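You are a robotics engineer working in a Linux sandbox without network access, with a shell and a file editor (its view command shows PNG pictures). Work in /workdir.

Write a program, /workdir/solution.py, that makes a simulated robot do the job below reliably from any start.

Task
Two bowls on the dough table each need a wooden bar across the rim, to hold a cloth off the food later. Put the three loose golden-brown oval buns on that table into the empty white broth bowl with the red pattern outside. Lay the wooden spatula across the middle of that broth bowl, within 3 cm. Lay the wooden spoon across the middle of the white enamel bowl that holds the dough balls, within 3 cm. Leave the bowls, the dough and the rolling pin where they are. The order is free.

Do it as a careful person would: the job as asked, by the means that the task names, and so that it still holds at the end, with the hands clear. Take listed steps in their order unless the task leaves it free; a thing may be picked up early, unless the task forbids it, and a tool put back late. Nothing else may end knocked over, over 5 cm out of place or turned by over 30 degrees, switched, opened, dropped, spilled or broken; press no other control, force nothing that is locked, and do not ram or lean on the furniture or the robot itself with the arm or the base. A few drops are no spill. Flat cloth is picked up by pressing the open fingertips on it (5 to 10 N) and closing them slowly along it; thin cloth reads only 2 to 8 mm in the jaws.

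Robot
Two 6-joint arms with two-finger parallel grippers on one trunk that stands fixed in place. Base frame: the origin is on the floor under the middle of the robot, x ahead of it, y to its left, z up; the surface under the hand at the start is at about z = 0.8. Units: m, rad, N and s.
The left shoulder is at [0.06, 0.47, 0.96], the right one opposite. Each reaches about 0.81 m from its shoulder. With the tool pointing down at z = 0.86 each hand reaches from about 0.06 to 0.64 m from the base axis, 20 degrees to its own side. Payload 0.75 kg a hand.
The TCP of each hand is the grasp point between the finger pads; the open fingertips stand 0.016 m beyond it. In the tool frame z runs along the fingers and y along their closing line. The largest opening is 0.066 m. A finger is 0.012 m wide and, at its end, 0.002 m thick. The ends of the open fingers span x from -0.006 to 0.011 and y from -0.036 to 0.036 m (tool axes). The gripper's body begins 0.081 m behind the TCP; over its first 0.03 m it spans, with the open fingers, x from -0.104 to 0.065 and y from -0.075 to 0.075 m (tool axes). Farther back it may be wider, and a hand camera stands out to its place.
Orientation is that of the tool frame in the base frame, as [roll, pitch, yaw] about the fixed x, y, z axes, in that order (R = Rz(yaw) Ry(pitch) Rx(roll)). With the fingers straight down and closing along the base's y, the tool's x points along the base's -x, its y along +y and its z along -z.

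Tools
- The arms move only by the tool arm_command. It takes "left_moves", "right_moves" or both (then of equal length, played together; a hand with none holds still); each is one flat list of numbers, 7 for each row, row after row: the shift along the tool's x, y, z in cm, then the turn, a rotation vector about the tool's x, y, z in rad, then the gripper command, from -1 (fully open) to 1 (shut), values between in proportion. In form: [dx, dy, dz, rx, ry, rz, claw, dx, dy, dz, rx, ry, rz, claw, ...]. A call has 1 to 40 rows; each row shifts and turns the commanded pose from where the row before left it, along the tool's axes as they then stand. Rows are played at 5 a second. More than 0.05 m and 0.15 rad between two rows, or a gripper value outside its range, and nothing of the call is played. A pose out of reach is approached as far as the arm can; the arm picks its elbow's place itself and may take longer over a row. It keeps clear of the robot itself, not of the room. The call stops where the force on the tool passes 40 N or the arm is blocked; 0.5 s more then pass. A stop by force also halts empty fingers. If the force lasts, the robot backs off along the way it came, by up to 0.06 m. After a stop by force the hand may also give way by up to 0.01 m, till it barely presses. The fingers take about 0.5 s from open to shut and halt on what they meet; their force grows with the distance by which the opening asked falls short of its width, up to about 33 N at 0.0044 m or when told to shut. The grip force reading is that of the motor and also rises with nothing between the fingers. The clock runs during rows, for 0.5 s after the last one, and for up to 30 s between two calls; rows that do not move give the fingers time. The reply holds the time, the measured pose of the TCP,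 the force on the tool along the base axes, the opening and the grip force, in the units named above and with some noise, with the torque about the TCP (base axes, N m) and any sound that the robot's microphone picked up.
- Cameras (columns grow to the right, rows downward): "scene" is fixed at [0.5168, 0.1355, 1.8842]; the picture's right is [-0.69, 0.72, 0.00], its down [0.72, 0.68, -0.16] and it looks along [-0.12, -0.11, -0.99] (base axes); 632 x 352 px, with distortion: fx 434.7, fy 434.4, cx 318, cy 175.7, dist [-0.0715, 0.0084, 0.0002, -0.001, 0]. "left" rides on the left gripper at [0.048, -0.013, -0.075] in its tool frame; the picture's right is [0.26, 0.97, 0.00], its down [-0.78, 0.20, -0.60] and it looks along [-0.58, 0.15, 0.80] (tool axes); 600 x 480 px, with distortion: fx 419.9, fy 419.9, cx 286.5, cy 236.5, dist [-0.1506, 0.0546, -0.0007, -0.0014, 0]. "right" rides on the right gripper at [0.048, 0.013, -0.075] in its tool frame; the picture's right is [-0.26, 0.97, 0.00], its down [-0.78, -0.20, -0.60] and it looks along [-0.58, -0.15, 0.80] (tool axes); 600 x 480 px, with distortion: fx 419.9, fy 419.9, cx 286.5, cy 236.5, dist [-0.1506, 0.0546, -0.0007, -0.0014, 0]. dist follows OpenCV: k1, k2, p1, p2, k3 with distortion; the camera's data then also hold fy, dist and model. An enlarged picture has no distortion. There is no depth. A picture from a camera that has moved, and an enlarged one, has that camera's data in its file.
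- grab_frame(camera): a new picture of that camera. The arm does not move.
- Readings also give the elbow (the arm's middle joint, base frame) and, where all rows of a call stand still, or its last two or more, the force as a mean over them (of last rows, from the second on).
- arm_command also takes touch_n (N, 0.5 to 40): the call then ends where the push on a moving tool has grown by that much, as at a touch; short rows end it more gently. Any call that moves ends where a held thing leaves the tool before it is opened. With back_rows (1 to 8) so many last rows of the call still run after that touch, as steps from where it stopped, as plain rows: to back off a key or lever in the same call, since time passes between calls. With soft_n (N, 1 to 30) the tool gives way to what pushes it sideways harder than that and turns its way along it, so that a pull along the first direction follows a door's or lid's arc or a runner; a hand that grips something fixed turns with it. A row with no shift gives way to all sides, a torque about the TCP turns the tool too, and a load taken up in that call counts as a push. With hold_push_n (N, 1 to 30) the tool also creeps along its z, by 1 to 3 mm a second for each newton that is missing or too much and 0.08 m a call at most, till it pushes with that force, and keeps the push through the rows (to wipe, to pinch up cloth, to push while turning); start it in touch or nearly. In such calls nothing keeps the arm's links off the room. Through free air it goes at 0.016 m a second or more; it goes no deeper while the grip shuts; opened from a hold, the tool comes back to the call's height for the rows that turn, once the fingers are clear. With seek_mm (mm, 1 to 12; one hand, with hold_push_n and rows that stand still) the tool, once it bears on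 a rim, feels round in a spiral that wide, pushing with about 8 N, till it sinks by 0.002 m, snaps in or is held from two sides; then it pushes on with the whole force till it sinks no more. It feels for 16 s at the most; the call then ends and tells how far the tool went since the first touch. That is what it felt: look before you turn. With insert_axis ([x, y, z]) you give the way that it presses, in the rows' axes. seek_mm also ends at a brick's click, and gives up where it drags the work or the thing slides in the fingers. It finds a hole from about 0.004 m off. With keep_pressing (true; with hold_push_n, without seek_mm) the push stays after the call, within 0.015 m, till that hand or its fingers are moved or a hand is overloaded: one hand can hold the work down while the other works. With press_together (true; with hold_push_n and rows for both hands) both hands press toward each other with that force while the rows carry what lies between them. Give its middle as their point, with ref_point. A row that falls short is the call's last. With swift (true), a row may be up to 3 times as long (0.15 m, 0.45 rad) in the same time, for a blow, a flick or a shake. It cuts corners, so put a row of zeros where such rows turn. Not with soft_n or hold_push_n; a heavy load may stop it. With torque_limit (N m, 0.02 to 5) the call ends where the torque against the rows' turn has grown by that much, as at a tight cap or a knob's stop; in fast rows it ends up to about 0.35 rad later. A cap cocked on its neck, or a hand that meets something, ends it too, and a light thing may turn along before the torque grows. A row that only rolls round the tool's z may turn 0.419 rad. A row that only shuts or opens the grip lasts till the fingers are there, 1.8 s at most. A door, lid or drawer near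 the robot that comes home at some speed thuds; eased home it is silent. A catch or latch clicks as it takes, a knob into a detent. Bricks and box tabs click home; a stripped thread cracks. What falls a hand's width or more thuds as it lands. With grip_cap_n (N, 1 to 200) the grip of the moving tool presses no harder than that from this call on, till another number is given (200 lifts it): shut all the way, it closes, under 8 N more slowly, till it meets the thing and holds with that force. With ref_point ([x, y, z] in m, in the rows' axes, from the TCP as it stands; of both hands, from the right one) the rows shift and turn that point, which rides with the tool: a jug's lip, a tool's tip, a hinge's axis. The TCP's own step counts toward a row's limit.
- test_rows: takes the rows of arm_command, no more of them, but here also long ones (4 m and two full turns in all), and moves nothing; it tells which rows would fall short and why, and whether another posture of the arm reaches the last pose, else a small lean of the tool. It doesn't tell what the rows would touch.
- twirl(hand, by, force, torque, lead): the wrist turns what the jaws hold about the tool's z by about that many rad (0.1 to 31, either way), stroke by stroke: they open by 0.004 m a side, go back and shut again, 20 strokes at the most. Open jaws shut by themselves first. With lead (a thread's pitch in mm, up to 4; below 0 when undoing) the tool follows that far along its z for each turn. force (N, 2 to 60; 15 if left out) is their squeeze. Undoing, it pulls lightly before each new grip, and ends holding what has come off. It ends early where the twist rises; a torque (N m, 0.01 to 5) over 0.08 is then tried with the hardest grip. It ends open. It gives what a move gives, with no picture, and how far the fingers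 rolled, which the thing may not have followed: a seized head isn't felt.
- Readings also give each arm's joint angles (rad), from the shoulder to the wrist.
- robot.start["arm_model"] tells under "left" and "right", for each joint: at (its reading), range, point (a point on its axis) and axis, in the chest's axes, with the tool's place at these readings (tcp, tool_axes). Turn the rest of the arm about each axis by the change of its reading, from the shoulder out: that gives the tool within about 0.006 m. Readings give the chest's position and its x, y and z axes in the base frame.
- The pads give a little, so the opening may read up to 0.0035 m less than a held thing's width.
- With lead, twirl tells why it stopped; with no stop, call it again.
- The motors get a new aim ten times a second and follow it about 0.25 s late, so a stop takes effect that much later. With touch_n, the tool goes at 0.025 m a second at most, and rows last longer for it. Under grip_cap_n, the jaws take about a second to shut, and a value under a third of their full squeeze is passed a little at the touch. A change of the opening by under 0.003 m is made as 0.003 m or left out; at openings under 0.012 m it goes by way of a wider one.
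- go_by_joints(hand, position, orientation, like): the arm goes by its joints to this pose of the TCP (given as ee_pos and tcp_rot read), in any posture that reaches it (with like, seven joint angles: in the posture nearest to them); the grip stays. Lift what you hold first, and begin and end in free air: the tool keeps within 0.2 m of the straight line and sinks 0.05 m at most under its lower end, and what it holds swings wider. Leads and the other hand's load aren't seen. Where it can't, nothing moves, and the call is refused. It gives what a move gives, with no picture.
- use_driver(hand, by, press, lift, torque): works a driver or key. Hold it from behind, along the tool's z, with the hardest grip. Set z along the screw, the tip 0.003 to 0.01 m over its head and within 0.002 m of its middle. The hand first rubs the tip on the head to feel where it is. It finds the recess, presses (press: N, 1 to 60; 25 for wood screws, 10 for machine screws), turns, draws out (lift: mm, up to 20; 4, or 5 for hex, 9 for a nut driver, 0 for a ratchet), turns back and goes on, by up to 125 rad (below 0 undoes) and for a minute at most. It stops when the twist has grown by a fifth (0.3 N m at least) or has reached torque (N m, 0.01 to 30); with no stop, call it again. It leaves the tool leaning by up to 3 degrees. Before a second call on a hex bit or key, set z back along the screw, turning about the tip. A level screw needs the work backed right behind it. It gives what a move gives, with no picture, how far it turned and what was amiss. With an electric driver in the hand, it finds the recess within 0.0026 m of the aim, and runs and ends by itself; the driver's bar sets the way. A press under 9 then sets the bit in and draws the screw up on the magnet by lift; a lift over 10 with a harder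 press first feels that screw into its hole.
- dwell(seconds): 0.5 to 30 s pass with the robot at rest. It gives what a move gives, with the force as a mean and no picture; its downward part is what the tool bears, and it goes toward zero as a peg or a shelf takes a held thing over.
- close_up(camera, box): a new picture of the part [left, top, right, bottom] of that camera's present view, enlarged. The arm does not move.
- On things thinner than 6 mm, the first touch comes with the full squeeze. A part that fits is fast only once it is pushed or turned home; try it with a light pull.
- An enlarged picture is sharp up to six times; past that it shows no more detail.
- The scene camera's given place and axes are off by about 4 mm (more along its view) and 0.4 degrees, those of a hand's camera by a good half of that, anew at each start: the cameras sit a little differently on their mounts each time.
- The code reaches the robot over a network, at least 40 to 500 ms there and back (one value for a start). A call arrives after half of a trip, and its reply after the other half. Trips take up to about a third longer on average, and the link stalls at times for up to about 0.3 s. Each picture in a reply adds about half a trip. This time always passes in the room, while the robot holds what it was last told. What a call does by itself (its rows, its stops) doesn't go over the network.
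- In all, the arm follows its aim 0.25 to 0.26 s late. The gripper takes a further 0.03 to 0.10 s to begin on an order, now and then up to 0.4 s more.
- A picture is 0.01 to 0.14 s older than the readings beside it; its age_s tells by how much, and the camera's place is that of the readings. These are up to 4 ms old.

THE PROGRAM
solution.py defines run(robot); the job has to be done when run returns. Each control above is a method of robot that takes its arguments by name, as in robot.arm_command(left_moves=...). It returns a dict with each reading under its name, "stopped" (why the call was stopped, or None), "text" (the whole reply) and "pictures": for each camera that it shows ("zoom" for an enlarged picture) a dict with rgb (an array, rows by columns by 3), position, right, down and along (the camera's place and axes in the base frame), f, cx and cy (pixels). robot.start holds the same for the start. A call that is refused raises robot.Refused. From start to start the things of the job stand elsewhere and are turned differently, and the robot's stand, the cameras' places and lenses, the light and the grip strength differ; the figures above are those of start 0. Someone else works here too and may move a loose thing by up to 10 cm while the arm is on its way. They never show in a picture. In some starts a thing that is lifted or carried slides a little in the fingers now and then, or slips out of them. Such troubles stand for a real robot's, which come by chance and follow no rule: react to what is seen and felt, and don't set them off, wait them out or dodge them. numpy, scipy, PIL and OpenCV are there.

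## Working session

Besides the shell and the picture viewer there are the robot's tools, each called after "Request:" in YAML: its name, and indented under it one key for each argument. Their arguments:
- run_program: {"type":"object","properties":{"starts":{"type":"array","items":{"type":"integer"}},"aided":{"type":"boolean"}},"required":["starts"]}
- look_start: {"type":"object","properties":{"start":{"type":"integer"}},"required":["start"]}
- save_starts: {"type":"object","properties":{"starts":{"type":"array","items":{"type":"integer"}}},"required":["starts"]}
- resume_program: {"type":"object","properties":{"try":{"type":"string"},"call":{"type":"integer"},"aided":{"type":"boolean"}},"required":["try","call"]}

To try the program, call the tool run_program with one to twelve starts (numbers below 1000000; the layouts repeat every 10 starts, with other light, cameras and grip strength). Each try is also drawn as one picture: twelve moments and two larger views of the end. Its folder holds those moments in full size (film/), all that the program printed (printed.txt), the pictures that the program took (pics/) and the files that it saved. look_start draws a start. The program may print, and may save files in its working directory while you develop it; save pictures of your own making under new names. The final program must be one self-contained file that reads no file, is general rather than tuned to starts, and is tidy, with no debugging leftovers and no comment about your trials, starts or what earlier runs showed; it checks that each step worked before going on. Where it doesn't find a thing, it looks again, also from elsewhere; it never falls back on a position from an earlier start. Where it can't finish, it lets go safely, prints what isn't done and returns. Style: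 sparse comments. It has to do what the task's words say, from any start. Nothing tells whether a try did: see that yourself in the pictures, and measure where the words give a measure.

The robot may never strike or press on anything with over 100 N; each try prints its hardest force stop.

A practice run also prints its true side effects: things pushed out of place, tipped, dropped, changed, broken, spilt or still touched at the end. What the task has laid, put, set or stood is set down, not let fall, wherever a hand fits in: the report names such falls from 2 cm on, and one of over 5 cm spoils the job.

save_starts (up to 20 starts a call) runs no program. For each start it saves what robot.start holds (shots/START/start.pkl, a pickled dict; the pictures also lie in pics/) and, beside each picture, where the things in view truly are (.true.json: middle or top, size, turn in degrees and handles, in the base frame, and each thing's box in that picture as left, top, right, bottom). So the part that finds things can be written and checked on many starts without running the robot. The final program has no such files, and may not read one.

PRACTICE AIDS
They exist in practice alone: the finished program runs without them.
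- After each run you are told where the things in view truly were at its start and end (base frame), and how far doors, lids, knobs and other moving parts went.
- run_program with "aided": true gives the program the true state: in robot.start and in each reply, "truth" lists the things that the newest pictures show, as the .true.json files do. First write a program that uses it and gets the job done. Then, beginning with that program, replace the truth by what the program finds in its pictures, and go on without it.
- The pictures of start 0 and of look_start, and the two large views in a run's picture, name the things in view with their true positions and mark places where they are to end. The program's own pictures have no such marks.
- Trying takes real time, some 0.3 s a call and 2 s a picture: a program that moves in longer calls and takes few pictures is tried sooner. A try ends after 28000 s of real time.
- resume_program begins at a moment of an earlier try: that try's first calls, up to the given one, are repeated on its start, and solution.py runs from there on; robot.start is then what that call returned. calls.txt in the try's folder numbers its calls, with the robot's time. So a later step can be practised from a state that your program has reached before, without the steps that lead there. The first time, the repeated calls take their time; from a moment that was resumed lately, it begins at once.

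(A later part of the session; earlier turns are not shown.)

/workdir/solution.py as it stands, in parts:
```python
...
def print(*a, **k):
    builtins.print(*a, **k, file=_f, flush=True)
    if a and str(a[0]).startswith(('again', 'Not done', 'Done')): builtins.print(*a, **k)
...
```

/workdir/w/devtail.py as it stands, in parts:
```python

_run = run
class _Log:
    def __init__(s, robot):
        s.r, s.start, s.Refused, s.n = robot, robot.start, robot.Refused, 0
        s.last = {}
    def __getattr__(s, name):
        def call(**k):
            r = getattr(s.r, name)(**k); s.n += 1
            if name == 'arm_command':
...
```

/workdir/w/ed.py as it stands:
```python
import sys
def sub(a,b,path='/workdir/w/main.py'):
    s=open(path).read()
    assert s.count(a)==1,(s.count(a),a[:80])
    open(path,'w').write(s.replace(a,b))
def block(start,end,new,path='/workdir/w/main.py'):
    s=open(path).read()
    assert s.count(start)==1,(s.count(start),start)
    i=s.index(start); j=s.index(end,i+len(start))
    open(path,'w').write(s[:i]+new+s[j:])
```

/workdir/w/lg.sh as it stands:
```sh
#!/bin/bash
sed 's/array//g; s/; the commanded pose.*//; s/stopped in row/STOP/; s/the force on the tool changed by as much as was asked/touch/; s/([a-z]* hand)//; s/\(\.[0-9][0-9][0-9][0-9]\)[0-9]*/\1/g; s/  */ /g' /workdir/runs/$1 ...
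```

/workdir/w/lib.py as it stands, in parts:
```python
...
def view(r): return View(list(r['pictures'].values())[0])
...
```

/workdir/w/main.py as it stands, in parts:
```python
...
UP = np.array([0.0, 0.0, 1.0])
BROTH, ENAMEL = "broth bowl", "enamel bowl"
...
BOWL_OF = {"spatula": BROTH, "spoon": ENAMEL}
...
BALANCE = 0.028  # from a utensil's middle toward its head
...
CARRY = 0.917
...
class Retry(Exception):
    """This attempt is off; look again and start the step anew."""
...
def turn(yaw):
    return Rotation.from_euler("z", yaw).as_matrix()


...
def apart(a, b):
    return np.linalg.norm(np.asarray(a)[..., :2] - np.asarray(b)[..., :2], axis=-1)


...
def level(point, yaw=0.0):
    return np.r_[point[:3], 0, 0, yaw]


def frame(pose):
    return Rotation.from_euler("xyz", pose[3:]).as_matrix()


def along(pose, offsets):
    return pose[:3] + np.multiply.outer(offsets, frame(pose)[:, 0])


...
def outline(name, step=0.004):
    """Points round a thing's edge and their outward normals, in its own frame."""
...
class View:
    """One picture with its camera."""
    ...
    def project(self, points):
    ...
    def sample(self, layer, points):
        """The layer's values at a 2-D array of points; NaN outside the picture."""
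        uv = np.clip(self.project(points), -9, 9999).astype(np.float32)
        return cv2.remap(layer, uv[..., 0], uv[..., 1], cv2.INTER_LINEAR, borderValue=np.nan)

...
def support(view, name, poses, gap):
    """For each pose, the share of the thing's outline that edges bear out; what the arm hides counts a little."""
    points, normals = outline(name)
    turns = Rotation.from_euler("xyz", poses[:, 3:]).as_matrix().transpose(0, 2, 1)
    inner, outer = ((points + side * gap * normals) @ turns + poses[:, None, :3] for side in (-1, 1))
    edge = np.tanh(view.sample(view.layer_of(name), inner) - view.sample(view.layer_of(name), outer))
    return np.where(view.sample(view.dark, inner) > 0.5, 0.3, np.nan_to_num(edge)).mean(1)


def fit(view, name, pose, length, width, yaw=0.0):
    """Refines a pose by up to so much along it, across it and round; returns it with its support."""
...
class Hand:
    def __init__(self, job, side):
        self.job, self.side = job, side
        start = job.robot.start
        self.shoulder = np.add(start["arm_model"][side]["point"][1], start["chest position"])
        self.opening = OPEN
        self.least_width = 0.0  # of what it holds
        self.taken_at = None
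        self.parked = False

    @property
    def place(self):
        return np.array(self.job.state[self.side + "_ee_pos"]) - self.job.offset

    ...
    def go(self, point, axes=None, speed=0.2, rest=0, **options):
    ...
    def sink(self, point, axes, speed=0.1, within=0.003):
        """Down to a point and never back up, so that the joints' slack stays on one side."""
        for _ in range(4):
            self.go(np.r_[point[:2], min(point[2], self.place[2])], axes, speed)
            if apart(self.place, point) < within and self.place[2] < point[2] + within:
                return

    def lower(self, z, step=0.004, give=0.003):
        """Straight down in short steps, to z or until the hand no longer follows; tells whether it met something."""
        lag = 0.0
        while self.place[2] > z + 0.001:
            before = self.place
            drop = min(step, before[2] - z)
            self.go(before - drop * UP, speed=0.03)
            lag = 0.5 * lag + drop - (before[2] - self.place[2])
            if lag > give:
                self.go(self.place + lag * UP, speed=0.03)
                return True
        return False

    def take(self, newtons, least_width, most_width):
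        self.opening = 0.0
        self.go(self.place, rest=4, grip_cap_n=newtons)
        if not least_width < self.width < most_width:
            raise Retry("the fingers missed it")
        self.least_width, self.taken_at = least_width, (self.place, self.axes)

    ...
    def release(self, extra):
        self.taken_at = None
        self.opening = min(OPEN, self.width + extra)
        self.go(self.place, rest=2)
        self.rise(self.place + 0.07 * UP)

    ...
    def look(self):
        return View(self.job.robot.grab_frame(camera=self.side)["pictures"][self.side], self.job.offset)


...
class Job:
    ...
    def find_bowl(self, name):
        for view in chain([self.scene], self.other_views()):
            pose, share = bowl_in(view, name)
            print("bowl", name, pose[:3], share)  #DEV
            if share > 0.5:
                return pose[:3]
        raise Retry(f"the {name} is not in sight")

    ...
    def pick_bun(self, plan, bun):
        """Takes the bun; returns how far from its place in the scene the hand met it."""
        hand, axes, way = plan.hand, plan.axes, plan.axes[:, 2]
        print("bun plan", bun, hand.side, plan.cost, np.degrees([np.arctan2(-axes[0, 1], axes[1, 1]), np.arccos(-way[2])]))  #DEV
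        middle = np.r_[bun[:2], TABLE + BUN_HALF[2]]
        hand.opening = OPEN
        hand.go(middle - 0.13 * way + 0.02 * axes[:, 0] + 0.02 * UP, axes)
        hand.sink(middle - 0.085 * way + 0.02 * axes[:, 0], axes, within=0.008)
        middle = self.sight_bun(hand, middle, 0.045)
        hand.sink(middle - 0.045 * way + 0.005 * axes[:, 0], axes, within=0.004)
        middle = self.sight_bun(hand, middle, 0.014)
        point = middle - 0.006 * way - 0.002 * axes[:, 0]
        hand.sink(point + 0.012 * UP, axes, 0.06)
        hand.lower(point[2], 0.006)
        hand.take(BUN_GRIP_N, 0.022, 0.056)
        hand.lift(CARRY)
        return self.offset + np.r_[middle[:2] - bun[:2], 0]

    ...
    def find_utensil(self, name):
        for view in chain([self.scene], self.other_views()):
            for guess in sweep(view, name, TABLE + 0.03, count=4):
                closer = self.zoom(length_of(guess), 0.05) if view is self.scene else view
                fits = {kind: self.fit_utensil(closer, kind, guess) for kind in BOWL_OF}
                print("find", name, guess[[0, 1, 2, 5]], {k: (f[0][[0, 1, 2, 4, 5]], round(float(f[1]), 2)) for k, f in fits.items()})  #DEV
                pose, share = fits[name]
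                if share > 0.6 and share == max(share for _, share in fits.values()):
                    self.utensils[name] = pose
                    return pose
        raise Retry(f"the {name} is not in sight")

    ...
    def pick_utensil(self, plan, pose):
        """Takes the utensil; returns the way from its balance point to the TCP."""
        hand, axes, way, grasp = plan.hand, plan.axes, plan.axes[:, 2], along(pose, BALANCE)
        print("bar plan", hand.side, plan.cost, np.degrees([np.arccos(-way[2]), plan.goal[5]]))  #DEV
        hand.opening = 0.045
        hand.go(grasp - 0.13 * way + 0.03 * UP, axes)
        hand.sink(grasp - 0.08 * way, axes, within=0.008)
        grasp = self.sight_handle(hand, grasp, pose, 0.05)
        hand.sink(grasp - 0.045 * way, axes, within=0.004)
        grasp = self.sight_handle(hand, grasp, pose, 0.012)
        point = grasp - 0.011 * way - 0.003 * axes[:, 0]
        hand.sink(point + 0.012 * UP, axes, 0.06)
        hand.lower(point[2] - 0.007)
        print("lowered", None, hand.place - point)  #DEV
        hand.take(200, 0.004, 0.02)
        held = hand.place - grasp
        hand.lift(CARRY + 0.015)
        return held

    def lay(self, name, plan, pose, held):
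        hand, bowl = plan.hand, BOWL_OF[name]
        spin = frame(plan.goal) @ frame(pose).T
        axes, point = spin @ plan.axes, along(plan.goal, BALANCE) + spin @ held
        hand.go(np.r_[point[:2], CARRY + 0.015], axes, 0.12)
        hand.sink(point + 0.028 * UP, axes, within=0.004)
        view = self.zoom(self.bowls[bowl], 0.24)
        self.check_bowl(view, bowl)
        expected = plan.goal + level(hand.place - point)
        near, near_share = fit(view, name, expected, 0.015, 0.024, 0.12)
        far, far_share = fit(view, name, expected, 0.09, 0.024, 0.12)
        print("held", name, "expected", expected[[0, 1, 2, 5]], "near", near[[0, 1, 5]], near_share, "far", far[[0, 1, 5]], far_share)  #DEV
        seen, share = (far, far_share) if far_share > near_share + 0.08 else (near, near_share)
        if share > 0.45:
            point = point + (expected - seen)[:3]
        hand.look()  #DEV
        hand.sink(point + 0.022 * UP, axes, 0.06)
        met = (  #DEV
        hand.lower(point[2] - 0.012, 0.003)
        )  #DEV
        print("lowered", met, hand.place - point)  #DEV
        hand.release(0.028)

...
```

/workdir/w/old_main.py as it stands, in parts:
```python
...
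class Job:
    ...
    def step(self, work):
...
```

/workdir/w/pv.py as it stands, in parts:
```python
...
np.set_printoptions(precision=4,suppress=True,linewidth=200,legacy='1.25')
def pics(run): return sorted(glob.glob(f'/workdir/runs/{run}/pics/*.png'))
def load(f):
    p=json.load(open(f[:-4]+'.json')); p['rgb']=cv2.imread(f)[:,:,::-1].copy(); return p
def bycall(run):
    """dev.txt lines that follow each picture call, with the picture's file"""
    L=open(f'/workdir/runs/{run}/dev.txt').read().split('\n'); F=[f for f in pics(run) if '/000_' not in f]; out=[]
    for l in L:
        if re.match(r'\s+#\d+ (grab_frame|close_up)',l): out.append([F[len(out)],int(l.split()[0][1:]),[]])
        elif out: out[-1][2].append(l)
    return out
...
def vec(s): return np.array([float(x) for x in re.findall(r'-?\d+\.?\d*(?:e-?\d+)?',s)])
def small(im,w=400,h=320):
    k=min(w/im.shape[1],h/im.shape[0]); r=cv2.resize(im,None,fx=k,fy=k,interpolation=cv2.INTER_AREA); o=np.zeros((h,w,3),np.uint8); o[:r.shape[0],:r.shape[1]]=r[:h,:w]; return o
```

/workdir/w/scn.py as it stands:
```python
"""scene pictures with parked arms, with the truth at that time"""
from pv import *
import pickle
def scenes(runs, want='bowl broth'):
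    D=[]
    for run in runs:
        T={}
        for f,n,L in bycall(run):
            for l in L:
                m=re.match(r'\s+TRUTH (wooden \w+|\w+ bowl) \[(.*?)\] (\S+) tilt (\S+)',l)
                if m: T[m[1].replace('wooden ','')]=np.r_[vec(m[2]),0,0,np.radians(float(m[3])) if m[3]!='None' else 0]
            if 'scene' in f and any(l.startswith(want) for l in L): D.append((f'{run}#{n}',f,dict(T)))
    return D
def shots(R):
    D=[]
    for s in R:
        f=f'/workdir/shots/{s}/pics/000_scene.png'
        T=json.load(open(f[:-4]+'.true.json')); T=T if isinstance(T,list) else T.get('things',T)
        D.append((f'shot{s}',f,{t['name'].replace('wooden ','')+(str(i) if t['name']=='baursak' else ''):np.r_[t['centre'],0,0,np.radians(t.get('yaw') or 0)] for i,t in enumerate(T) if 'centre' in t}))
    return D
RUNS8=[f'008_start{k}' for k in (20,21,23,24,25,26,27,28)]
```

Request:
run_program:
  starts: [21,23,27,32,39,107]
  aided: true

```text
start 21: the program ran to its end; ended at 355 s after 235 calls; force stops 0; side effects: none; picture: runs/010_start21/film.png
truly, at the start (base frame, m): baursak middle [0.349, 0.148, 0.814], turned 155.0 degrees; broth bowl middle [0.519, 0.222, 0.836], turned 170.0 degrees; baursak middle [0.422, -0.046, 0.814], turned -31.0 degrees; baursak middle [0.381, 0.065, 0.814], turned -121.0 degrees; wooden spoon middle [0.442, -0.259, 0.808], turned -180.0 degrees; enamel bowl middle [0.58, -0.06, 0.835], turned 90.0 degrees; wooden spatula middle [0.438, 0.415, 0.806], turned -180.0 degrees; chilled dough ball middle [0.537, -0.085, 0.821], turned 90.0 degrees; chilled dough ball middle [0.58, -0.025, 0.82], turned 90.0 degrees; rolling pin middle [0.675, 0.24, 0.824], turned -90.0 degrees; chilled dough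 ball middle [0.623, -0.085, 0.822], turned 90.0 degrees
truly, at the end (base frame, m): baursak middle [0.524, 0.205, 0.822], turned 134.0 degrees; broth bowl middle [0.519, 0.223, 0.836], turned 169.0 degrees; baursak middle [0.535, 0.244, 0.826], turned 83.0 degrees; baursak middle [0.497, 0.24, 0.83], turned -39.0 degrees; wooden spoon middle [0.582, -0.06, 0.878], turned -172.0 degrees; enamel bowl middle [0.58, -0.06, 0.835], turned 90.0 degrees; wooden spatula middle [0.529, 0.221, 0.877], turned -180.0 degrees
truly, parts that move: wafer iron switch turns from -12 (shut) to 12 (open) degrees: -12 at the start, -12 to -12 on the way, -12 at the end; dough roller crank turns from 0 (shut) to 360 (open) degrees: -0 at the start, -0 to -0 on the way, -0 at the end
again: it slipped out of the fingers
again: it slipped out of the fingers
Done.

start 23: the program ran to its end; ended at 244 s after 193 calls; force stops 0; side effects: none; picture: runs/010_start23/film.png
truly, at the start (base frame, m): baursak middle [0.389, 0.261, 0.814], turned 155.0 degrees; broth bowl middle [0.54, 0.21, 0.836], turned 7.0 degrees; baursak middle [0.355, 0.03, 0.814], turned 6.0 degrees; baursak middle [0.403, 0.139, 0.814], turned 35.0 degrees; wooden spoon middle [0.45, -0.283, 0.808], turned 180.0 degrees; enamel bowl middle [0.58, -0.01, 0.835], turned 90.0 degrees; wooden spatula middle [0.486, 0.455, 0.806], turned -180.0 degrees; chilled dough ball middle [0.537, -0.035, 0.821], turned 90.0 degrees; chilled dough ball middle [0.58, 0.025, 0.82], turned 90.0 degrees; chilled dough ball middle [0.623, -0.035, 0.822], turned 90.0 degrees
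truly, at the end (base frame, m): baursak middle [0.536, 0.198, 0.822], turned 142.0 degrees; broth bowl middle [0.531, 0.215, 0.836], turned 9.0 degrees; baursak middle [0.499, 0.213, 0.832], turned 42.0 degrees; baursak middle [0.525, 0.241, 0.825], turned -39.0 degrees; wooden spoon middle [0.588, -0.008, 0.878], turned -150.0 degrees; enamel bowl middle [0.58, -0.01, 0.835], turned 90.0 degrees; wooden spatula middle [0.537, 0.214, 0.877], turned 179.0 degrees
truly, parts that move: rusk mill crank turns from 0 (shut) to 360 (open) degrees: 0 at the start, 0 to 0 on the way, 0 at the end; wafer iron switch turns from -12 (shut) to 12 (open) degrees: -12 at the start, -12 to -12 on the way, -12 at the end; dough roller crank turns from 0 (shut) to 360 (open) degrees: -0 at the start, -0 to -0 on the way, -0 at the end
Done.

start 27: the program ran to its end; ended at 224 s after 196 calls; force stops 0; side effects: none; picture: runs/010_start27/film.png
truly, at the start (base frame, m): baursak middle [0.369, 0.216, 0.814], turned -79.0 degrees; broth bowl middle [0.542, 0.209, 0.836], turned 180.0 degrees; baursak middle [0.417, -0.049, 0.814], turned -139.0 degrees; baursak middle [0.392, 0.141, 0.814], turned 166.0 degrees; wooden spoon middle [0.445, -0.211, 0.808], turned -180.0 degrees; enamel bowl middle [0.58, -0.01, 0.835], turned 90.0 degrees; wooden spatula middle [0.435, 0.413, 0.806], turned -180.0 degrees; chilled dough ball middle [0.537, -0.035, 0.821], turned 90.0 degrees; chilled dough ball middle [0.58, 0.025, 0.82], turned 90.0 degrees; chilled dough ball middle [0.623, -0.035, 0.822], turned 90.0 degrees
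truly, at the end (base frame, m): baursak middle [0.552, 0.2, 0.822], turned -51.0 degrees; broth bowl middle [0.541, 0.21, 0.836], turned 179.0 degrees; baursak middle [0.542, 0.237, 0.834], turned -134.0 degrees; baursak middle [0.514, 0.217, 0.825], turned -156.0 degrees; wooden spoon middle [0.58, -0.007, 0.878], turned -148.0 degrees; enamel bowl middle [0.58, -0.01, 0.835], turned 90.0 degrees; wooden spatula middle [0.547, 0.209, 0.877], turned -179.0 degrees
truly, parts that move: rusk mill crank turns from 0 (shut) to 360 (open) degrees: 0 at the start, 0 to 0 on the way, 0 at the end; wafer iron switch turns from -12 (shut) to 12 (open) degrees: -12 at the start, -12 to -12 on the way, -12 at the end; dough roller crank turns from 0 (shut) to 360 (open) degrees: -0 at the start, -0 to -0 on the way, -0 at the end
Done.

start 32: the program ran to its end; ended at 234 s after 199 calls; force stops 0; side effects: none; picture: runs/010_start32/film.png
truly, at the start (base frame, m): baursak middle [0.335, 0.154, 0.814], turned 95.0 degrees; broth bowl middle [0.493, 0.142, 0.836], turned 179.0 degrees; baursak middle [0.312, -0.144, 0.814], turned 69.0 degrees; baursak middle [0.338, 0.057, 0.814], turned 4.0 degrees; wooden spoon middle [0.45, -0.353, 0.808], turned -180.0 degrees; enamel bowl middle [0.53, -0.06, 0.835], turned 90.0 degrees; wooden spatula middle [0.422, 0.313, 0.806], turned -180.0 degrees; chilled dough ball middle [0.487, -0.085, 0.821], turned 90.0 degrees; rolling pin middle [0.625, 0.24, 0.824], turned -90.0 degrees; chilled dough ball middle [0.53, -0.025, 0.82], turned 90.0 degrees; chilled dough ball middle [0.573, -0.085, 0.822], turned 90.0 degrees
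truly, at the end (base frame, m): baursak middle [0.511, 0.134, 0.822], turned 98.0 degrees; broth bowl middle [0.493, 0.142, 0.836], turned 179.0 degrees; baursak middle [0.467, 0.125, 0.829], turned 176.0 degrees; baursak middle [0.477, 0.161, 0.825], turned -13.0 degrees; wooden spoon middle [0.533, -0.052, 0.878], turned -160.0 degrees; enamel bowl middle [0.53, -0.06, 0.835], turned 90.0 degrees; wooden spatula middle [0.499, 0.14, 0.877], turned 179.0 degrees
truly, parts that move: rusk mill crank turns from 0 (shut) to 360 (open) degrees: 0 at the start, 0 to 0 on the way, 0 at the end; dough roller crank turns from 0 (shut) to 360 (open) degrees: -0 at the start, -0 to -0 on the way, -0 at the end; wafer iron switch turns from -12 (shut) to 12 (open) degrees: -12 at the start, -12 to -12 on the way, -12 at the end
Done.

start 39: the program ran to its end; ended at 260 s after 227 calls; force stops 0; side effects: none; picture: runs/010_start39/film.png
truly, at the start (base frame, m): baursak middle [0.411, 0.176, 0.814], turned 42.0 degrees; broth bowl middle [0.55, 0.16, 0.836], turned 90.0 degrees; baursak middle [0.416, -0.1, 0.814], turned -54.0 degrees; baursak middle [0.403, 0.086, 0.814], turned 151.0 degrees; wooden spoon middle [0.475, -0.229, 0.808], turned -180.0 degrees; enamel bowl middle [0.58, -0.06, 0.835], turned 90.0 degrees; wooden spatula middle [0.46, 0.407, 0.806], turned -180.0 degrees; chilled dough ball middle [0.537, -0.085, 0.821], turned 90.0 degrees; rolling pin middle [0.675, 0.24, 0.824], turned -90.0 degrees; chilled dough ball middle [0.58, -0.025, 0.82], turned 90.0 degrees; chilled dough ball middle [0.623, -0.085, 0.822], turned 90.0 degrees; rusk middle [0.71, 0.502, 0.813], turned 0.0 degrees; rusk middle [0.685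, 0.545, 0.813], turned -120.0 degrees; saucer middle [0.71, 0.53, 0.809], turned -90.0 degrees
truly, at the end (base frame, m): baursak middle [0.566, 0.146, 0.824], turned -9.0 degrees; broth bowl middle [0.549, 0.16, 0.836], turned 90.0 degrees; baursak middle [0.56, 0.181, 0.829], turned -8.0 degrees; baursak middle [0.527, 0.165, 0.824], turned 168.0 degrees; wooden spoon middle [0.588, -0.055, 0.878], turned -152.0 degrees; enamel bowl middle [0.58, -0.06, 0.835], turned 90.0 degrees; wooden spatula middle [0.555, 0.161, 0.877], turned 179.0 degrees
truly, parts that move: rusk mill crank turns from 0 (shut) to 360 (open) degrees: 0 at the start, 0 to 0 on the way, 0 at the end; dough roller crank turns from 0 (shut) to 360 (open) degrees: -0 at the start, -0 to -0 on the way, -0 at the end; wafer iron switch turns from -12 (shut) to 12 (open) degrees: -12 at the start, -12 to -12 on the way, -12 at the end
again: the handle is not where it was
Done.

start 107: the program ran to its end; ended at 235 s after 188 calls; force stops 0; side effects: none; picture: runs/010_start107/film.png
truly, at the start (base frame, m): baursak middle [0.369, 0.216, 0.814], turned -79.0 degrees; broth bowl middle [0.542, 0.209, 0.836], turned 180.0 degrees; baursak middle [0.417, -0.049, 0.814], turned -139.0 degrees; baursak middle [0.392, 0.141, 0.814], turned 166.0 degrees; wooden spoon middle [0.445, -0.211, 0.808], turned 180.0 degrees; enamel bowl middle [0.58, -0.01, 0.835], turned 90.0 degrees; wooden spatula middle [0.435, 0.413, 0.806], turned -180.0 degrees; chilled dough ball middle [0.537, -0.035, 0.821], turned 90.0 degrees; rolling pin middle [0.675, 0.29, 0.824], turned -90.0 degrees; chilled dough ball middle [0.58, 0.025, 0.82], turned 90.0 degrees; chilled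 dough ball middle [0.623, -0.035, 0.822], turned 90.0 degrees; rusk middle [0.71, 0.551, 0.813], turned 0.0 degrees; rusk middle [0.685, 0.594, 0.813], turned -120.0 degrees
truly, at the end (base frame, m): baursak middle [0.561, 0.207, 0.823], turned -9.0 degrees; broth bowl middle [0.542, 0.209, 0.836], turned -180.0 degrees; baursak middle [0.527, 0.191, 0.831], turned -158.0 degrees; baursak middle [0.523, 0.227, 0.825], turned 173.0 degrees; wooden spoon middle [0.582, -0.009, 0.878], turned -153.0 degrees; enamel bowl middle [0.58, -0.01, 0.835], turned 90.0 degrees; wooden spatula middle [0.548, 0.211, 0.877], turned -179.0 degrees
truly, parts that move: rusk mill crank turns from 0 (shut) to 360 (open) degrees: 0 at the start, 0 to 0 on the way, 0 at the end; dough roller crank turns from 0 (shut) to 360 (open) degrees: -0 at the start, -0 to -0 on the way, -0 at the end; wafer iron switch turns from -12 (shut) to 12 (open) degrees: -12 at the start, -12 to -12 on the way, -12 at the end
Done.
```

```bash
cd /workdir/w; cat > sm.py <<'E'
"""one-line-per-event summary of an aided or unaided run"""
import sys,re,glob
from pv import *
for d in sorted(glob.glob('/workdir/runs/'+sys.argv[1]+'*'),key=lambda d:int(d.split('start')[-1])):
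    L=open(d+'/dev.txt').read().split('\n'); print('==',d.split('/')[-1])
    last=None; o=[]; T={}; bowls={}
    for i,l in enumerate(L):
        m=re.match(r'\s+TRUTH (?:wooden )?(.*?) \[(.*?)\] (\S+) tilt (\S+)',l)
        if m: T[m[1]]=np.r_[vec(m[2]),float(m[3]),float(m[4])]
        m=re.match(r'\s+#(\d+) t=(\S+) (.) n=\d+ d=\d+ \[([^\]]*)\] F \[([^\]]*)\] w (\S+) (\S+)(.*)',l)
        if m:
            last=m
            if 'grip_cap' in l: o.append(f" take#{m[1]}{m[3]} z{vec(m[4])[2]:.3f} w{float(m[6])*1000:.0f}")
            if 'stopped' in l or 'reach' in l or 'sound' in l or 'short' in l: o.append(f" !!#{m[1]} {vec(m[4]).round(3)} {re.sub('; the commanded.*','',m[8])[-50:]}")
        if l.startswith('again'): o.append(' >>'+l[6:90]+f' #{last[1]}\n')
        if l.startswith('bowl') and 'check' not in l: bowls[l[5:].split(' [')[0]]=vec(l)[:3]
        if l.startswith('lowered'): o.append(f" low {l.split()[1][0]} {vec(l.split('[')[1])[2]*1000:+.0f}")
        if l.startswith('filling'): o.append(f" c{vec(l)[0]:.2f}\n")
        if l.startswith('sight'):
            x=vec(l); g=vec(l.split('guess')[1]); o.append(f" s{M.apart(x,g)*1000:.0f}/{x[3]:.2f}")
        if l.startswith(('bun plan','bar plan')): x=vec(l); o.append(f" plan {x[-3]:.1f} {x[-2]:.0f} {x[-1]:.0f}")
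        if l.startswith('find'):
            s=[float(x) for x in re.findall(r'\), (-?[\d.]+)\)',l)]; o.append(f" f{s[0]:.2f}/{s[1]:.2f}"[:11].replace('0.','.'))
        if l.startswith('held'):
            name=l.split()[1]; x=vec(l); e,n,ns,f,fs=x[:4],x[4:7],x[7],x[8:11],x[11]; R=M.turn(e[3])[:2,:2]
            r=lambda v:' '.join(f'{a*1000:+.0f}' for a in v[:2]@R)
            o.append(f" held[{r(n[:2]-e[:2])} {ns:.2f}|{r(f[:2]-e[:2])} {fs:.2f}")
            if name in T: b=M.BOWL_OF[name]; o.append(f"|true {r(T[name][:2]-T[b][:2]+bowls[b][:2]-e[:2])} t{T[name][4]:.0f}")
            o.append(']')
        if l.startswith('lowered') and l.split()[1]!='None': o.append('\n')
    print(''.join(o).replace('\n\n','\n'))
E
python3 sm.py 010
```

```text
== 010_start21
 f.92/.71 f.64/.94 c0.00
 plan 0.1 -30 0 s9/1.03 s1/1.03 take#17l z0.817 w36 low N -2 c1.16
 plan 0.2 -120 0 s5/1.05 s1/1.04 take#57l z0.818 w37 low N -3 c2.21
 plan 0.9 -45 25 s5/0.99 s1/0.96 take#95l z0.818 w36 low N -3 c3.16
 f.92/.71 plan 0.0 0 -180 s6/0.56 s1/0.69 low N -0 take#135l z0.816 w10 !!#136 [0.404 0.415 0.924] in row 8 (left hand): the held thing left the tool >> it slipped out of the fingers #136
 f.87/.74 plan 0.0 0 -180 s6/0.57 s1/0.70 low N -0 take#153l z0.816 w10 held[-1 -2 0.47|-1 -2 0.47|true -1 -0 t16] low T -3
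 f.87/.67 f.62/.94 plan 0.6 32 -170 s6/0.56 s1/0.60 low N +3 take#194r z0.821 w10 !!#195 [ 0.366 -0.251  0.888] n row 6 (right hand): the held thing left the tool >> it slipped out of the fingers #195
 f.68/.95 plan 0.6 32 -170 s7/0.54 s1/0.58 low N +3 take#213r z0.820 w10 held[-7 -1 0.67|-7 -1 0.67|true -5 -1 t11] low T -1
 f.69/.95 f.69/.95 f.87/.67 f.68/.95
== 010_start23
 f.91/.69 f.65/.97 c0.00
 plan 0.0 -30 0 s23/1.01 s4/0.99 take#18l z0.820 w37 low N -1 c1.09
 plan 0.2 22 0 s4/1.00 s4/0.99 take#61l z0.820 w36 low N -3 c2.21
 plan 0.3 -8 5 s3/0.95 s3/0.93 take#96l z0.819 w36 low N -3 c3.22
 f.93/.70 plan 0.0 0 -180 s8/0.56 s3/0.70 low N +0 take#135l z0.817 w10 held[+1 +0 0.64|+1 +0 0.64|true +4 +2 t9] low T -3
 f.65/.97 f.85/.66 f.64/.97 plan 0.8 38 -150 s31/0.34 s4/0.37 low N +6 take#172r z0.823 w10 held[-19 -28 0.71|-28 -28 0.74|true -25 -27 t6] low T -2
 f.67/.98 f.71/.98 f.86/.66 f.69/.98
== 010_start27
 f.98/.73 f.67/.98 c0.00
 plan 0.1 -82 0 s17/1.05 s1/1.01 take#17l z0.819 w37 low N -2 c1.14
 plan 0.1 -22 0 s3/1.00 s2/0.97 take#60l z0.820 w37 low N -3 c2.21
 plan 1.8 -38 25 s5/0.89 s1/0.88 take#96l z0.822 w46 low N +6 c2.94
 f.98/.73 plan 0.0 2 -180 s7/0.60 s1/0.67 low N -1 take#134l z0.816 w10 held[+0 +0 0.76|+0 +0 0.76|true +2 +2 t8] low T -2
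 f.66/.98 f.42/.45 f.91/.67 f.66/.98 plan 0.9 40 -150 s6/0.76 s1/0.80 low N +2 take#174r z0.818 w10 held[-1 -11 0.69|-1 -11 0.69|true -0 -12 t3] low T +6
 f.71/.99 f.70/.99 f.42/.45 f.90/.66 f.71/.99
== 010_start32
 f.97/.76 f.56/.99 c0.00
 plan 0.4 -52 0 s7/1.03 s2/1.03 take#18l z0.821 w39 low N -4 c1.17
 plan 0.1 -8 0 s2/0.96 s2/0.96 take#58l z0.820 w37 low N -2 c2.23
 plan 1.4 -82 30 s5/0.95 s0/0.95 take#94l z0.829 w37 low N +1 c3.11
 f.96/.76 plan 0.0 0 -180 s6/0.58 s1/0.70 low N -1 take#133l z0.816 w10 held[-2 -0 0.75|-2 -0 0.75|true -0 -1 t10] low T -2
 f.89/.72 f.57/.99 plan 0.5 20 -160 s3/0.62 s2/0.72 low N +1 take#171r z0.819 w10 held[-5 -3 0.43|-5 -3 0.43|true -2 -7 t4] low T +0
 f.65/.99 f.68/.99 f.89/.72 f.65/.99
== 010_start39
 f.97/.74 f.70/.97 c0.00
 plan 0.2 22 0 s12/1.09 s2/1.10 take#17l z0.817 w36 low N -1 c1.15
 plan 0.0 -30 0 s5/1.07 s2/1.06 take#58l z0.817 w37 low N -2 c2.24
 plan 1.6 -45 35 s15/1.11 s0/1.13 take#96l z0.820 w36 low N +2 c3.03
 f.97/.74 plan 0.2 12 175 s5/0.60 s27/0.23 >> the handle is not where it was #126
 f.96/.73 plan 0.2 12 175 s6/0.59 s2/0.68 low N +2 take#142l z0.819 w9 held[-3 +7 0.57|-3 +7 0.57|true -2 +5 t13] low T +1
 f.81/.63 f.70/.97 plan 0.7 35 -165 s14/0.61 s1/0.64 low N +2 take#172r z0.819 w10 held[-18 +7 0.65|-18 +7 0.65|true +6 +6 t1] low T +3
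 f.74/.98 plan 0.6 32 -155 s13/0.69 s1/0.68 low N +6 take#197r z0.893 w10 held[-1 +9 0.70|-1 +9 0.70|true +0 +8 t4] low T +2
 f.74/.98 f.75/.98 f.81/.63 f.74/.98
== 010_start107
 f.98/.79 f.98/.78 f.71/.99 c0.00
 plan 0.1 -82 0 s12/1.06 s2/1.05 take#18l z0.818 w36 low N -5 c1.15
 plan 0.1 -22 0 s3/1.03 s2/1.03 take#59l z0.821 w37 low N -4 c2.22
 plan 1.9 -30 25 s7/0.87 s1/0.91 take#97l z0.816 w43 low N -1 c2.96
 f.98/.79 plan 0.0 2 -180 s9/0.59 s1/0.72 low N -1 take#137l z0.816 w10 held[-2 +2 0.56|-2 +2 0.56|true -1 -1 t8] low T +12
 f.84/.61 f.71/.99 plan 0.8 40 -155 s2/0.70 s1/0.72 low N +2 take#166r z0.819 w10 held[-4 -8 0.73|-4 -8 0.73|true -4 -7 t4] low T +4
 f.76/.98 f.76/.98 f.84/.60 f.76/.98
```

```bash
cd /workdir/w; ./lg.sh 010_start107 150 | sed -n '/#138 /,/#150 /p'; echo; ./lg.sh 010_start32 150 | sed -n '/#88 /,/#96 /p'; echo;  ./lg.sh 010_start39 150 | sed -n '/#123 /,/#135 /p' | grep -v "^bowl\|^buns"; cat > t19.py <<'E'
from scn import *
def show(run,key,k):
    B=[b for b in bycall(run) if any(l.startswith(key) for l in b[2])]; f,n,L=B[k]; p=load(f); v=M.View(p); im=p['rgb']
    if key=='held':
        l=[l for l in L if l.startswith('held')][0]; x=vec(l); name=l.split()[1]
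        P,_=M.outline(name); pose=np.r_[x[4:6],x[2],0,0,x[6]]
        for u in v.project(P@M.frame(pose).T+pose[:3]): cv2.circle(im,tuple(int(round(a)) for a in u),1,(0,0,255),-1)
    return small(im,480,400)
if __name__=='__main__':
    ims=[show('010_start39','sight handle',1),show('010_start39','held',1),show('010_start32','held',1)]
    cv2.imwrite('/tmp/a.png',np.hstack(ims)[:,:,::-1])
E
python3 t19.py
```

```text
 #138 t=171.3 l n=9 d=136 [0.3977 0.4117 0.9371] F [-0.4, 0.4, -10.0] w 0.0096 33.0 
 #139 t=174.6 l n=13 d=234 [0.52 0.2153 0.9446] F [-18.4, 11.5, -5.6] w 0.0096 33.2 
 #140 t=175.6 l n=2 d=28 [0.5237 0.2114 0.9226] F [3.8, -1.7, 6.5] w 0.0096 32.8 
 #141 t=176.5 l n=1 d=7 [0.5213 0.2109 0.9167] F [2.3, -1.6, 5.1] w 0.0096 33.1 
 TRUTH wooden spatula [0.551, 0.208, 0.907] -179.0 tilt 8 [0.893, 0.92]
bowl check [0.5443 0.2077 0.873 ] 0.6218 old [0.5443 0.2077 0.873 ] 0.6218
held spatula expected [ 0.552 0.2043 0.9066 -3.1416] near [ 0.5539 0.2026 -3.1194] 0.5591 far [ 0.5539 0.2026 -3.1194] 0.5591
 TRUTH wooden spatula [0.55, 0.209, 0.904] -179.0 tilt 8 [0.892, 0.917]
 #144 t=178.8 l n=1 d=7 [0.5149 0.2145 0.9028] F [10.8, -5.9, 3.4] w 0.0095 33.0 
 #145 t=179.7 l n=1 d=3 [0.5169 0.2141 0.9012] F [11.7, -7.2, 4.4] w 0.0095 32.9 
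 #146 t=180.6 l n=1 d=3 [0.5178 0.2138 0.9013] F [3.7, -2.8, 3.0] w 0.0095 33.5 
 #147 t=181.4 l n=1 d=3 [0.5178 0.2138 0.9012] F [-0.2, 0.7, 0.0] w 0.0095 33.3 
lowered True [-0.0002 -0.0005 0.0121]
 #148 t=182.9 l n=3 d=0 [0.5178 0.2138 0.9013] F [-2.1, 0.6, -0.8] w 0.0374 0.0 
 #149 t=184.8 l n=6 d=90 [0.5174 0.2142 0.976 ] F [-0.9, 0.6, -8.2] w 0.0374 0.0 
 #150 t=188.2 l n=14 d=399 [0.1233 0.3088 1.0657] F [3.9, -8.0, 4.4] w 0.0655 0.1 


 #123 t=142.3 l n=11 d=311 [0.3886 0.3965 0.962 ] F [-12.6, 3.3, -3.0] w 0.0451 0.1 
 #124 t=144.1 l n=6 d=80 [0.4132 0.3961 0.8886] F [2.9, -1.8, 6.3] w 0.0451 0.1 
 TRUTH wooden spatula [0.465, 0.405, 0.806] -180.0 tilt 0 [0.8, 0.812]
sight handle [0.4398 0.4114 0.806 ] 0.6024 guess [0.4394 0.4065 0.806 ] offset [-0.0151 -0.0104 0. ]
 #126 t=145.3 l n=3 d=39 [0.4146 0.4004 0.8498] F [2.5, -1.4, 6.7] w 0.0451 0.2 
 TRUTH wooden spatula [0.513, 0.383, 0.806] 180.0 tilt 20 [0.79, 0.821]
sight handle [0.4391 0.3845 0.806 ] 0.2278 guess [0.4398 0.4114 0.806 ] offset [-0.0151 -0.0104 0. ]
again: the handle is not where it was
 #128 t=147.2 l n=6 d=124 [0.3817 0.4076 0.9542] F [-0.4, 0.4, -10.5] w 0.0451 0.0 
 #129 t=150.1 l n=12 d=302 [0.1163 0.2917 1.0601] F [0.1, 5.6, -10.1] w 0.066 0.0 
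find spatula [0.521 0.383 0.83 3.1416] {'spatula': (([0.5207, 0.3831, 0.806 , 0. , 3.1438]), 0.96), 'spoon': (([0.5096, 0.3828, 0.806 , 0. , 3.146 ]),
bar plan left 0.2450 [ 12.5 175. ]
 #132 t=154.9 l n=12 d=346 [0.4422 0.368 0.9611] F [-14.5, 3.3, -2.0] w 0.0451 0.0 
 #133 t=156.7 l n=6 d=79 [0.4675 0.3713 0.8907] F [3.2, -1.8, 8.0] w 0.0451 0.0 
sight handle [0.4932 0.3885 0.806 ] 0.5878 guess [0.4927 0.383 0.806 ] offset [-0.0151 -0.0104 0. ]
 #135 t=157.9 l n=3 d=41 [0.4687 0.377 0.8516] F [3.4, -0.4, 6.8] w 0.0451 0.0 
```

View /tmp/a.png

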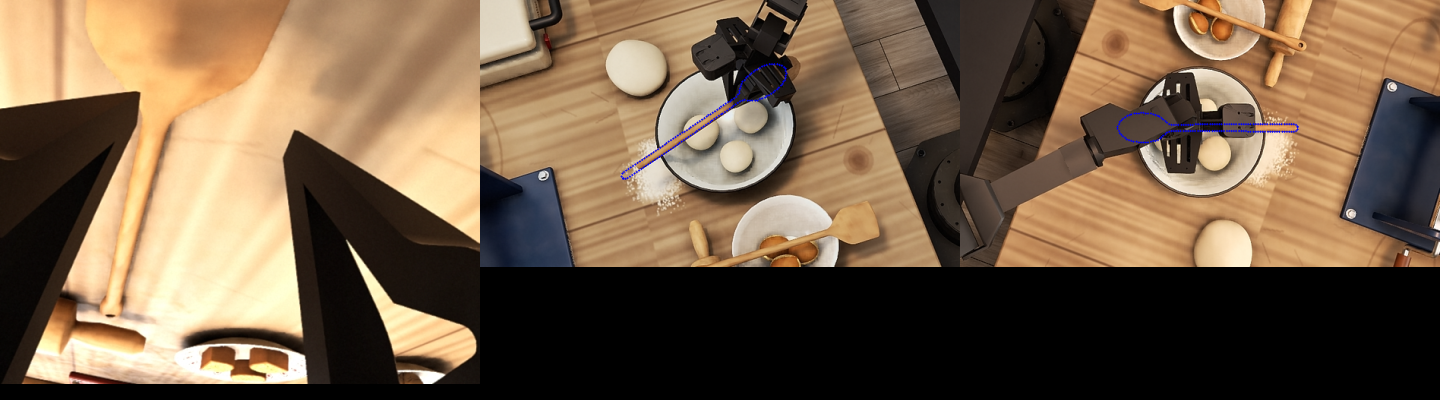

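```bash
cd /workdir/w; ./lg.sh 010_start32 150 | sed -n '/#87 /,/#96 /p' | cut -c1-110; cat > t20.py <<'E'
from scn import *
import warnings,time; warnings.simplefilter('ignore')
from main import *
def helds(runs):
    D=[]
    for run in runs:
        T={};bowls={}
        for f,n,L in bycall(run):
            for l in L:
                m=re.match(r'\s+TRUTH (?:wooden )?(.*?) \[(.*?)\] (\S+) tilt (\S+)',l)
                if m: T[m[1]]=vec(m[2])
                if l.startswith('bowl') and 'check' not in l: bowls[l[5:].split(' [')[0]]=vec(l)[:3]
                if l.startswith('held') and T:
                    name=l.split()[1]; x=vec(l); b=BOWL_OF[name]
                    D.append((f'{run[-3:]}',f,name,level(x[:3],x[3]),T[name]-T[b]+bowls[b]))
    return D
def mk(hid,pair,rel,both):
    def support(view,name,poses,gap):
        points,normals=outline(name)
        turns=Rotation.from_euler("xyz",poses[:,3:]).as_matrix().transpose(0,2,1)
        inner,outer=((points+side*gap*normals)@turns+poses[:,None,:3] for side in(-1,1))
        edge=np.nan_to_num(np.tanh(view.sample(view.tan,inner)-view.sample(view.tan,outer)))
        d=view.dark2 if rel else view.dark
        h=view.sample(d,inner)>0.5
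        if both: h|=view.sample(d,outer)>0.5
        e=np.where(h,hid,edge)
        if pair: e=np.minimum(e,e[:,::-1])
        return e.mean(1)
    return support
if __name__=='__main__':
  D=helds([d.split('/')[-1] for d in sorted(glob.glob('../runs/01[01]_*'))])
  V=[]
  for tag,f,name,e,t in D:
    p=load(f); v=View(p); r,g,b=cv2.split(cv2.GaussianBlur(np.float32(p['rgb']),(0,0),0.7)); m=np.median(r)
    v.dark2=np.float32((r<0.7*m)&(r-b<0.17*m)); V.append(v)
  for cfg in [(.3,0,0,0),(.55,0,0,0),(.55,0,1,0),(.55,0,1,1),(.3,1,0,0),(.4,1,1,0),(.4,1,1,1)]:
    M.support=mk(*cfg); o=[];s=[]
    for (tag,f,name,e,t),v in zip(D,V):
        p,sh=fit(v,name,e,0.06,0.03,0.08); o.append((p[:3]-t)@frame(e)*1000); s.append(sh)
    o=np.array(o).round().astype(int); print(cfg,o[:,0],o[:,1],np.round(s,2))
E
time python3 t20.py
```

```text
 #87 t=103.3 l n=5 d=68 [ 0.3071 -0.0831 0.8779] F [-7.8, 14.5, 2.5] w 0.0658 0.0 
sight bun [ 0.3049 -0.1329 0.8154] 0.9499 71.7035 guess [ 0.3029 -0.1376 0.8145] offset [ 0.0077 -0.0041 0. ]
 #89 t=104.7 l n=3 d=38 [ 0.3103 -0.112 0.8514] F [-9.6, 19.9, 0.9] w 0.0658 0.0 
sight bun [ 0.305 -0.1325 0.816 ] 0.9472 76.5090 guess [ 0.3049 -0.1329 0.8145] offset [ 0.0077 -0.0041 0. ]
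 #91 t=106.3 l n=4 d=30 [ 0.3114 -0.1379 0.8333] F [-10.0, 23.9, 1.7] w 0.0658 0.1 
 #92 t=107.3 l n=2 d=6 [ 0.3109 -0.1388 0.8318] F [-0.5, 2.5, 5.3] w 0.0658 0.1 
 #93 t=108.2 l n=1 d=4 [ 0.3106 -0.1384 0.8299] F [-4.1, 9.2, 0.6] w 0.0658 0.1 
 #94 t=111.8 l n=5 d=0 [ 0.3097 -0.1381 0.8294] F [3.7, -7.6, 2.6] w 0.037 4.2 {'grip_cap_n': 4.5} 
 #95 t=114.0 l n=8 d=119 [ 0.3035 -0.0868 0.9158] F [7.3, -17.1, -4.6] w 0.0367 4.4 
serve plan [-0.024 -0.02 -0.0239] 0.0 cover 2.2253
 #96 t=120.2 l n=26 d=225 [0.467 0.1254 0.935 ] F [-17.4, 14.0, -4.9] w 0.0367 4.3 
(0.3, 0, 0, 0) [ -1   0   0  -2  -2  -3  -1  -1  -1  -3  -1 -24  -1] [ 2 -1 -2  0 -1 -1 -2  1  0  3  2  1  1] [0.56 0.73 0.47 0.67 0.64 0.74 0.76 0.69 0.75 0.43 0.57 0.65 0.7 ]
(0.55, 0, 0, 0) [ -1   0   0  -1  -2  -2  -1  -1  -2  -3  -1 -22   0] [ 2 -1 -3  0 -1 -1 -2  1  0  3  2  1  1] [0.63 0.83 0.6  0.77 0.69 0.83 0.81 0.77 0.8  0.6  0.66 0.74 0.79]
(0.55, 0, 1, 0) [ -1   0   0   0  -2  -2  -1   1  -2  -3  -1 -22   0] [ 2 -1 -3  0 -1 -1 -1  1  0  3  2  1  1] [0.67 0.83 0.59 0.78 0.69 0.83 0.81 0.79 0.8  0.6  0.66 0.74 0.79]
(0.55, 0, 1, 1) [ -1   1   0   1  -3  -2  -1   0  -2  -3  -1 -23   1] [ 2 -1 -2  0 -1 -1 -1  1  0  3  2  1  2] [0.64 0.8  0.59 0.77 0.67 0.83 0.8  0.79 0.8  0.61 0.65 0.73 0.78]
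(0.3, 1, 0, 0) [ -2   0 -35   0  -3  -4  -1   1  -1  -2  -3 -23   0] [ 4 -1 -3  0 -1 -1 -1  0  0  3  4  1  2] [0.46 0.7  0.36 0.66 0.5  0.74 0.67 0.65 0.68 0.42 0.48 0.62 0.66]
(0.4, 1, 1, 0) [ -2   0 -35   0  -3  -2  -1  -3  -1  -3  -2 -23   0] [ 3 -1 -3  0 -1 -1 -2  1  0  3  4  1  2] [0.53 0.74 0.41 0.7  0.53 0.77 0.69 0.71 0.71 0.49 0.52 0.66 0.7 ]
(0.4, 1, 1, 1) [ -2  -1 -34   4  -3  -2  -1   1  -2  -2  -3 -19  -4] [ 3 -1 -3  0  0 -1 -1  0  0  3  3  2  2] [0.48 0.74 0.41 0.68 0.49 0.77 0.68 0.72 0.7  0.49 0.5  0.65 0.69]
real	0m30.576s
user	0m27.902s
sys	0m3.529s
```

```bash
cd /workdir/w; cat > e2.py <<'E'
from ed import *
sub("what the arm hides counts a little.","what the arm hides counts half.")
sub("inner) > 0.5, 0.3, np.nan","inner) > 0.5, 0.5, np.nan")
sub("            if share > 0.5:\n                return pose[:3]","            if share > 0.6:\n                return pose[:3]")
sub("if share > 0.6 and share ==","if share > 0.65 and share ==")
sub("expected, 0.015, 0.024, 0.12)","expected, 0.009, 0.03, 0.1)")
sub("expected, 0.09, 0.024, 0.12)","expected, 0.09, 0.03, 0.1)")
sub("near_share + 0.08","near_share + 0.04")
sub("        if share > 0.45:","        if share > 0.53:")
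sub("        self.parked = False\n\n    @property","        self.parked = self.lowering = False\n\n    @property")
sub("        self.parked = False\n        rows =","        self.parked = self.lowering = False\n        rows =")
block("    def lower(","    def take(",'''    def step_down(self, drop):
        """Returns by how much the hand fell short of the step."""
        aim = self.place - drop * UP
        self.go(aim, speed=0.03)
        self.lowering = True
        return self.place[2] - aim[2]

    def lower(self, z, step=0.004, give=0.003):
        """Straight down in short steps, to z or until the hand no longer follows; tells whether it met something."""
        for _ in range(0 if self.lowering else 4):  # the joints' slack goes first
            if self.step_down(0.003) < 0.001:
                break
        lag = 0.0
        while self.place[2] > z + 0.001:
            lag = 0.5 * lag + self.step_down(min(step, self.place[2] - z))
            if lag > give:
                self.go(self.place + lag * UP, speed=0.03)
                return True
        return False

''')
sub("hand.sink(point + 0.012 * UP, axes, 0.06)\n        hand.lower(point[2], 0.006)","hand.sink(point + 0.014 * UP, axes, 0.06)\n        hand.lower(point[2], 0.005)")
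sub("hand.sink(point + 0.012 * UP, axes, 0.06)\n        hand.lower(point[2] - 0.007)","hand.sink(point + 0.014 * UP, axes, 0.06)\n        hand.lower(point[2] - 0.007)")
sub("        hand.look()  #DEV\n        hand.sink(point + 0.022 * UP","        hand.sink(point + 0.022 * UP")
sub('''hand.place - point)  #DEV
        hand.release(0.028)''','''hand.place - point)  #DEV
        hand.look()  #DEV
        hand.release(0.028)''')
E
python3 e2.py
cat > trouble_drop.py <<'E'

# dev only: drops each utensil once on its way, and the first bun near the bowl
import zlib
_lay, _serve, _seen = Job.lay, Job.serve_bun, set()
def _rng(job):
    if not hasattr(job, 'rng'):
        job.rng = np.random.default_rng(zlib.crc32(np.asarray(job.robot.start['pictures']['scene']['rgb']).tobytes()))
    return job.rng
def _drop(hand, point, axes):
    hand.go(point, axes, 0.12)
    hand.taken_at = None; hand.opening = 0.05; hand.go(hand.place, rest=4); hand.opening = 0.0; hand.go(hand.place, rest=2)
    raise Retry('induced drop')
def lay(self, name, plan, pose, held):
    if name not in _seen:
        _seen.add(name); r = _rng(self)
        spin = frame(plan.goal) @ frame(pose).T
        point = along(plan.goal, BALANCE + r.uniform(-0.02, 0.11)) + spin @ held + frame(plan.goal)[:, 1] * r.uniform(0, 0.075) * (-1 if name == 'spatula' else 1)
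        _drop(plan.hand, np.r_[point[:2], CARRY + 0.005], spin @ plan.axes)
    _lay(self, name, plan, pose, held)
def serve(self, hand, filling):
    if 'bun' not in _seen:
        _seen.add('bun'); r = _rng(self)
        way = (hand.place - self.bowls[BROTH]) * [1, 1, 0]
        _drop(hand, np.r_[(self.bowls[BROTH] + way / np.linalg.norm(way) * r.uniform(0.075, 0.11))[:2], CARRY], hand.axes)
    _serve(self, hand, filling)
Job.lay, Job.serve_bun = lay, serve
E
cat > mk.sh <<'E'
#!/bin/bash
cd /workdir/w
if [ "$1" = final ]; then grep -v '#DEV' main.py > ../solution.py; else
python3 - "$1" <<'PY'
import sys
s=open('main.py').read()+(open(f'trouble_{sys.argv[1]}.py').read() if sys.argv[1] else '')+open('devtail.py').read()
s=s.replace('\n_run = run\n','''\n_run = run
import builtins
_f = open('dev.txt', 'a')
def print(*a, **k):
    builtins.print(*a, **k, file=_f, flush=True)
    if a and str(a[0]).startswith(('again', 'Not done', 'Done')): builtins.print(*a, **k)
''')
open('../solution.py','w').write(s)
PY
fi
python3 -m py_compile ../solution.py && wc -l ../solution.py
E
./mk.sh drop
```

```text
862 ../solution.py
```

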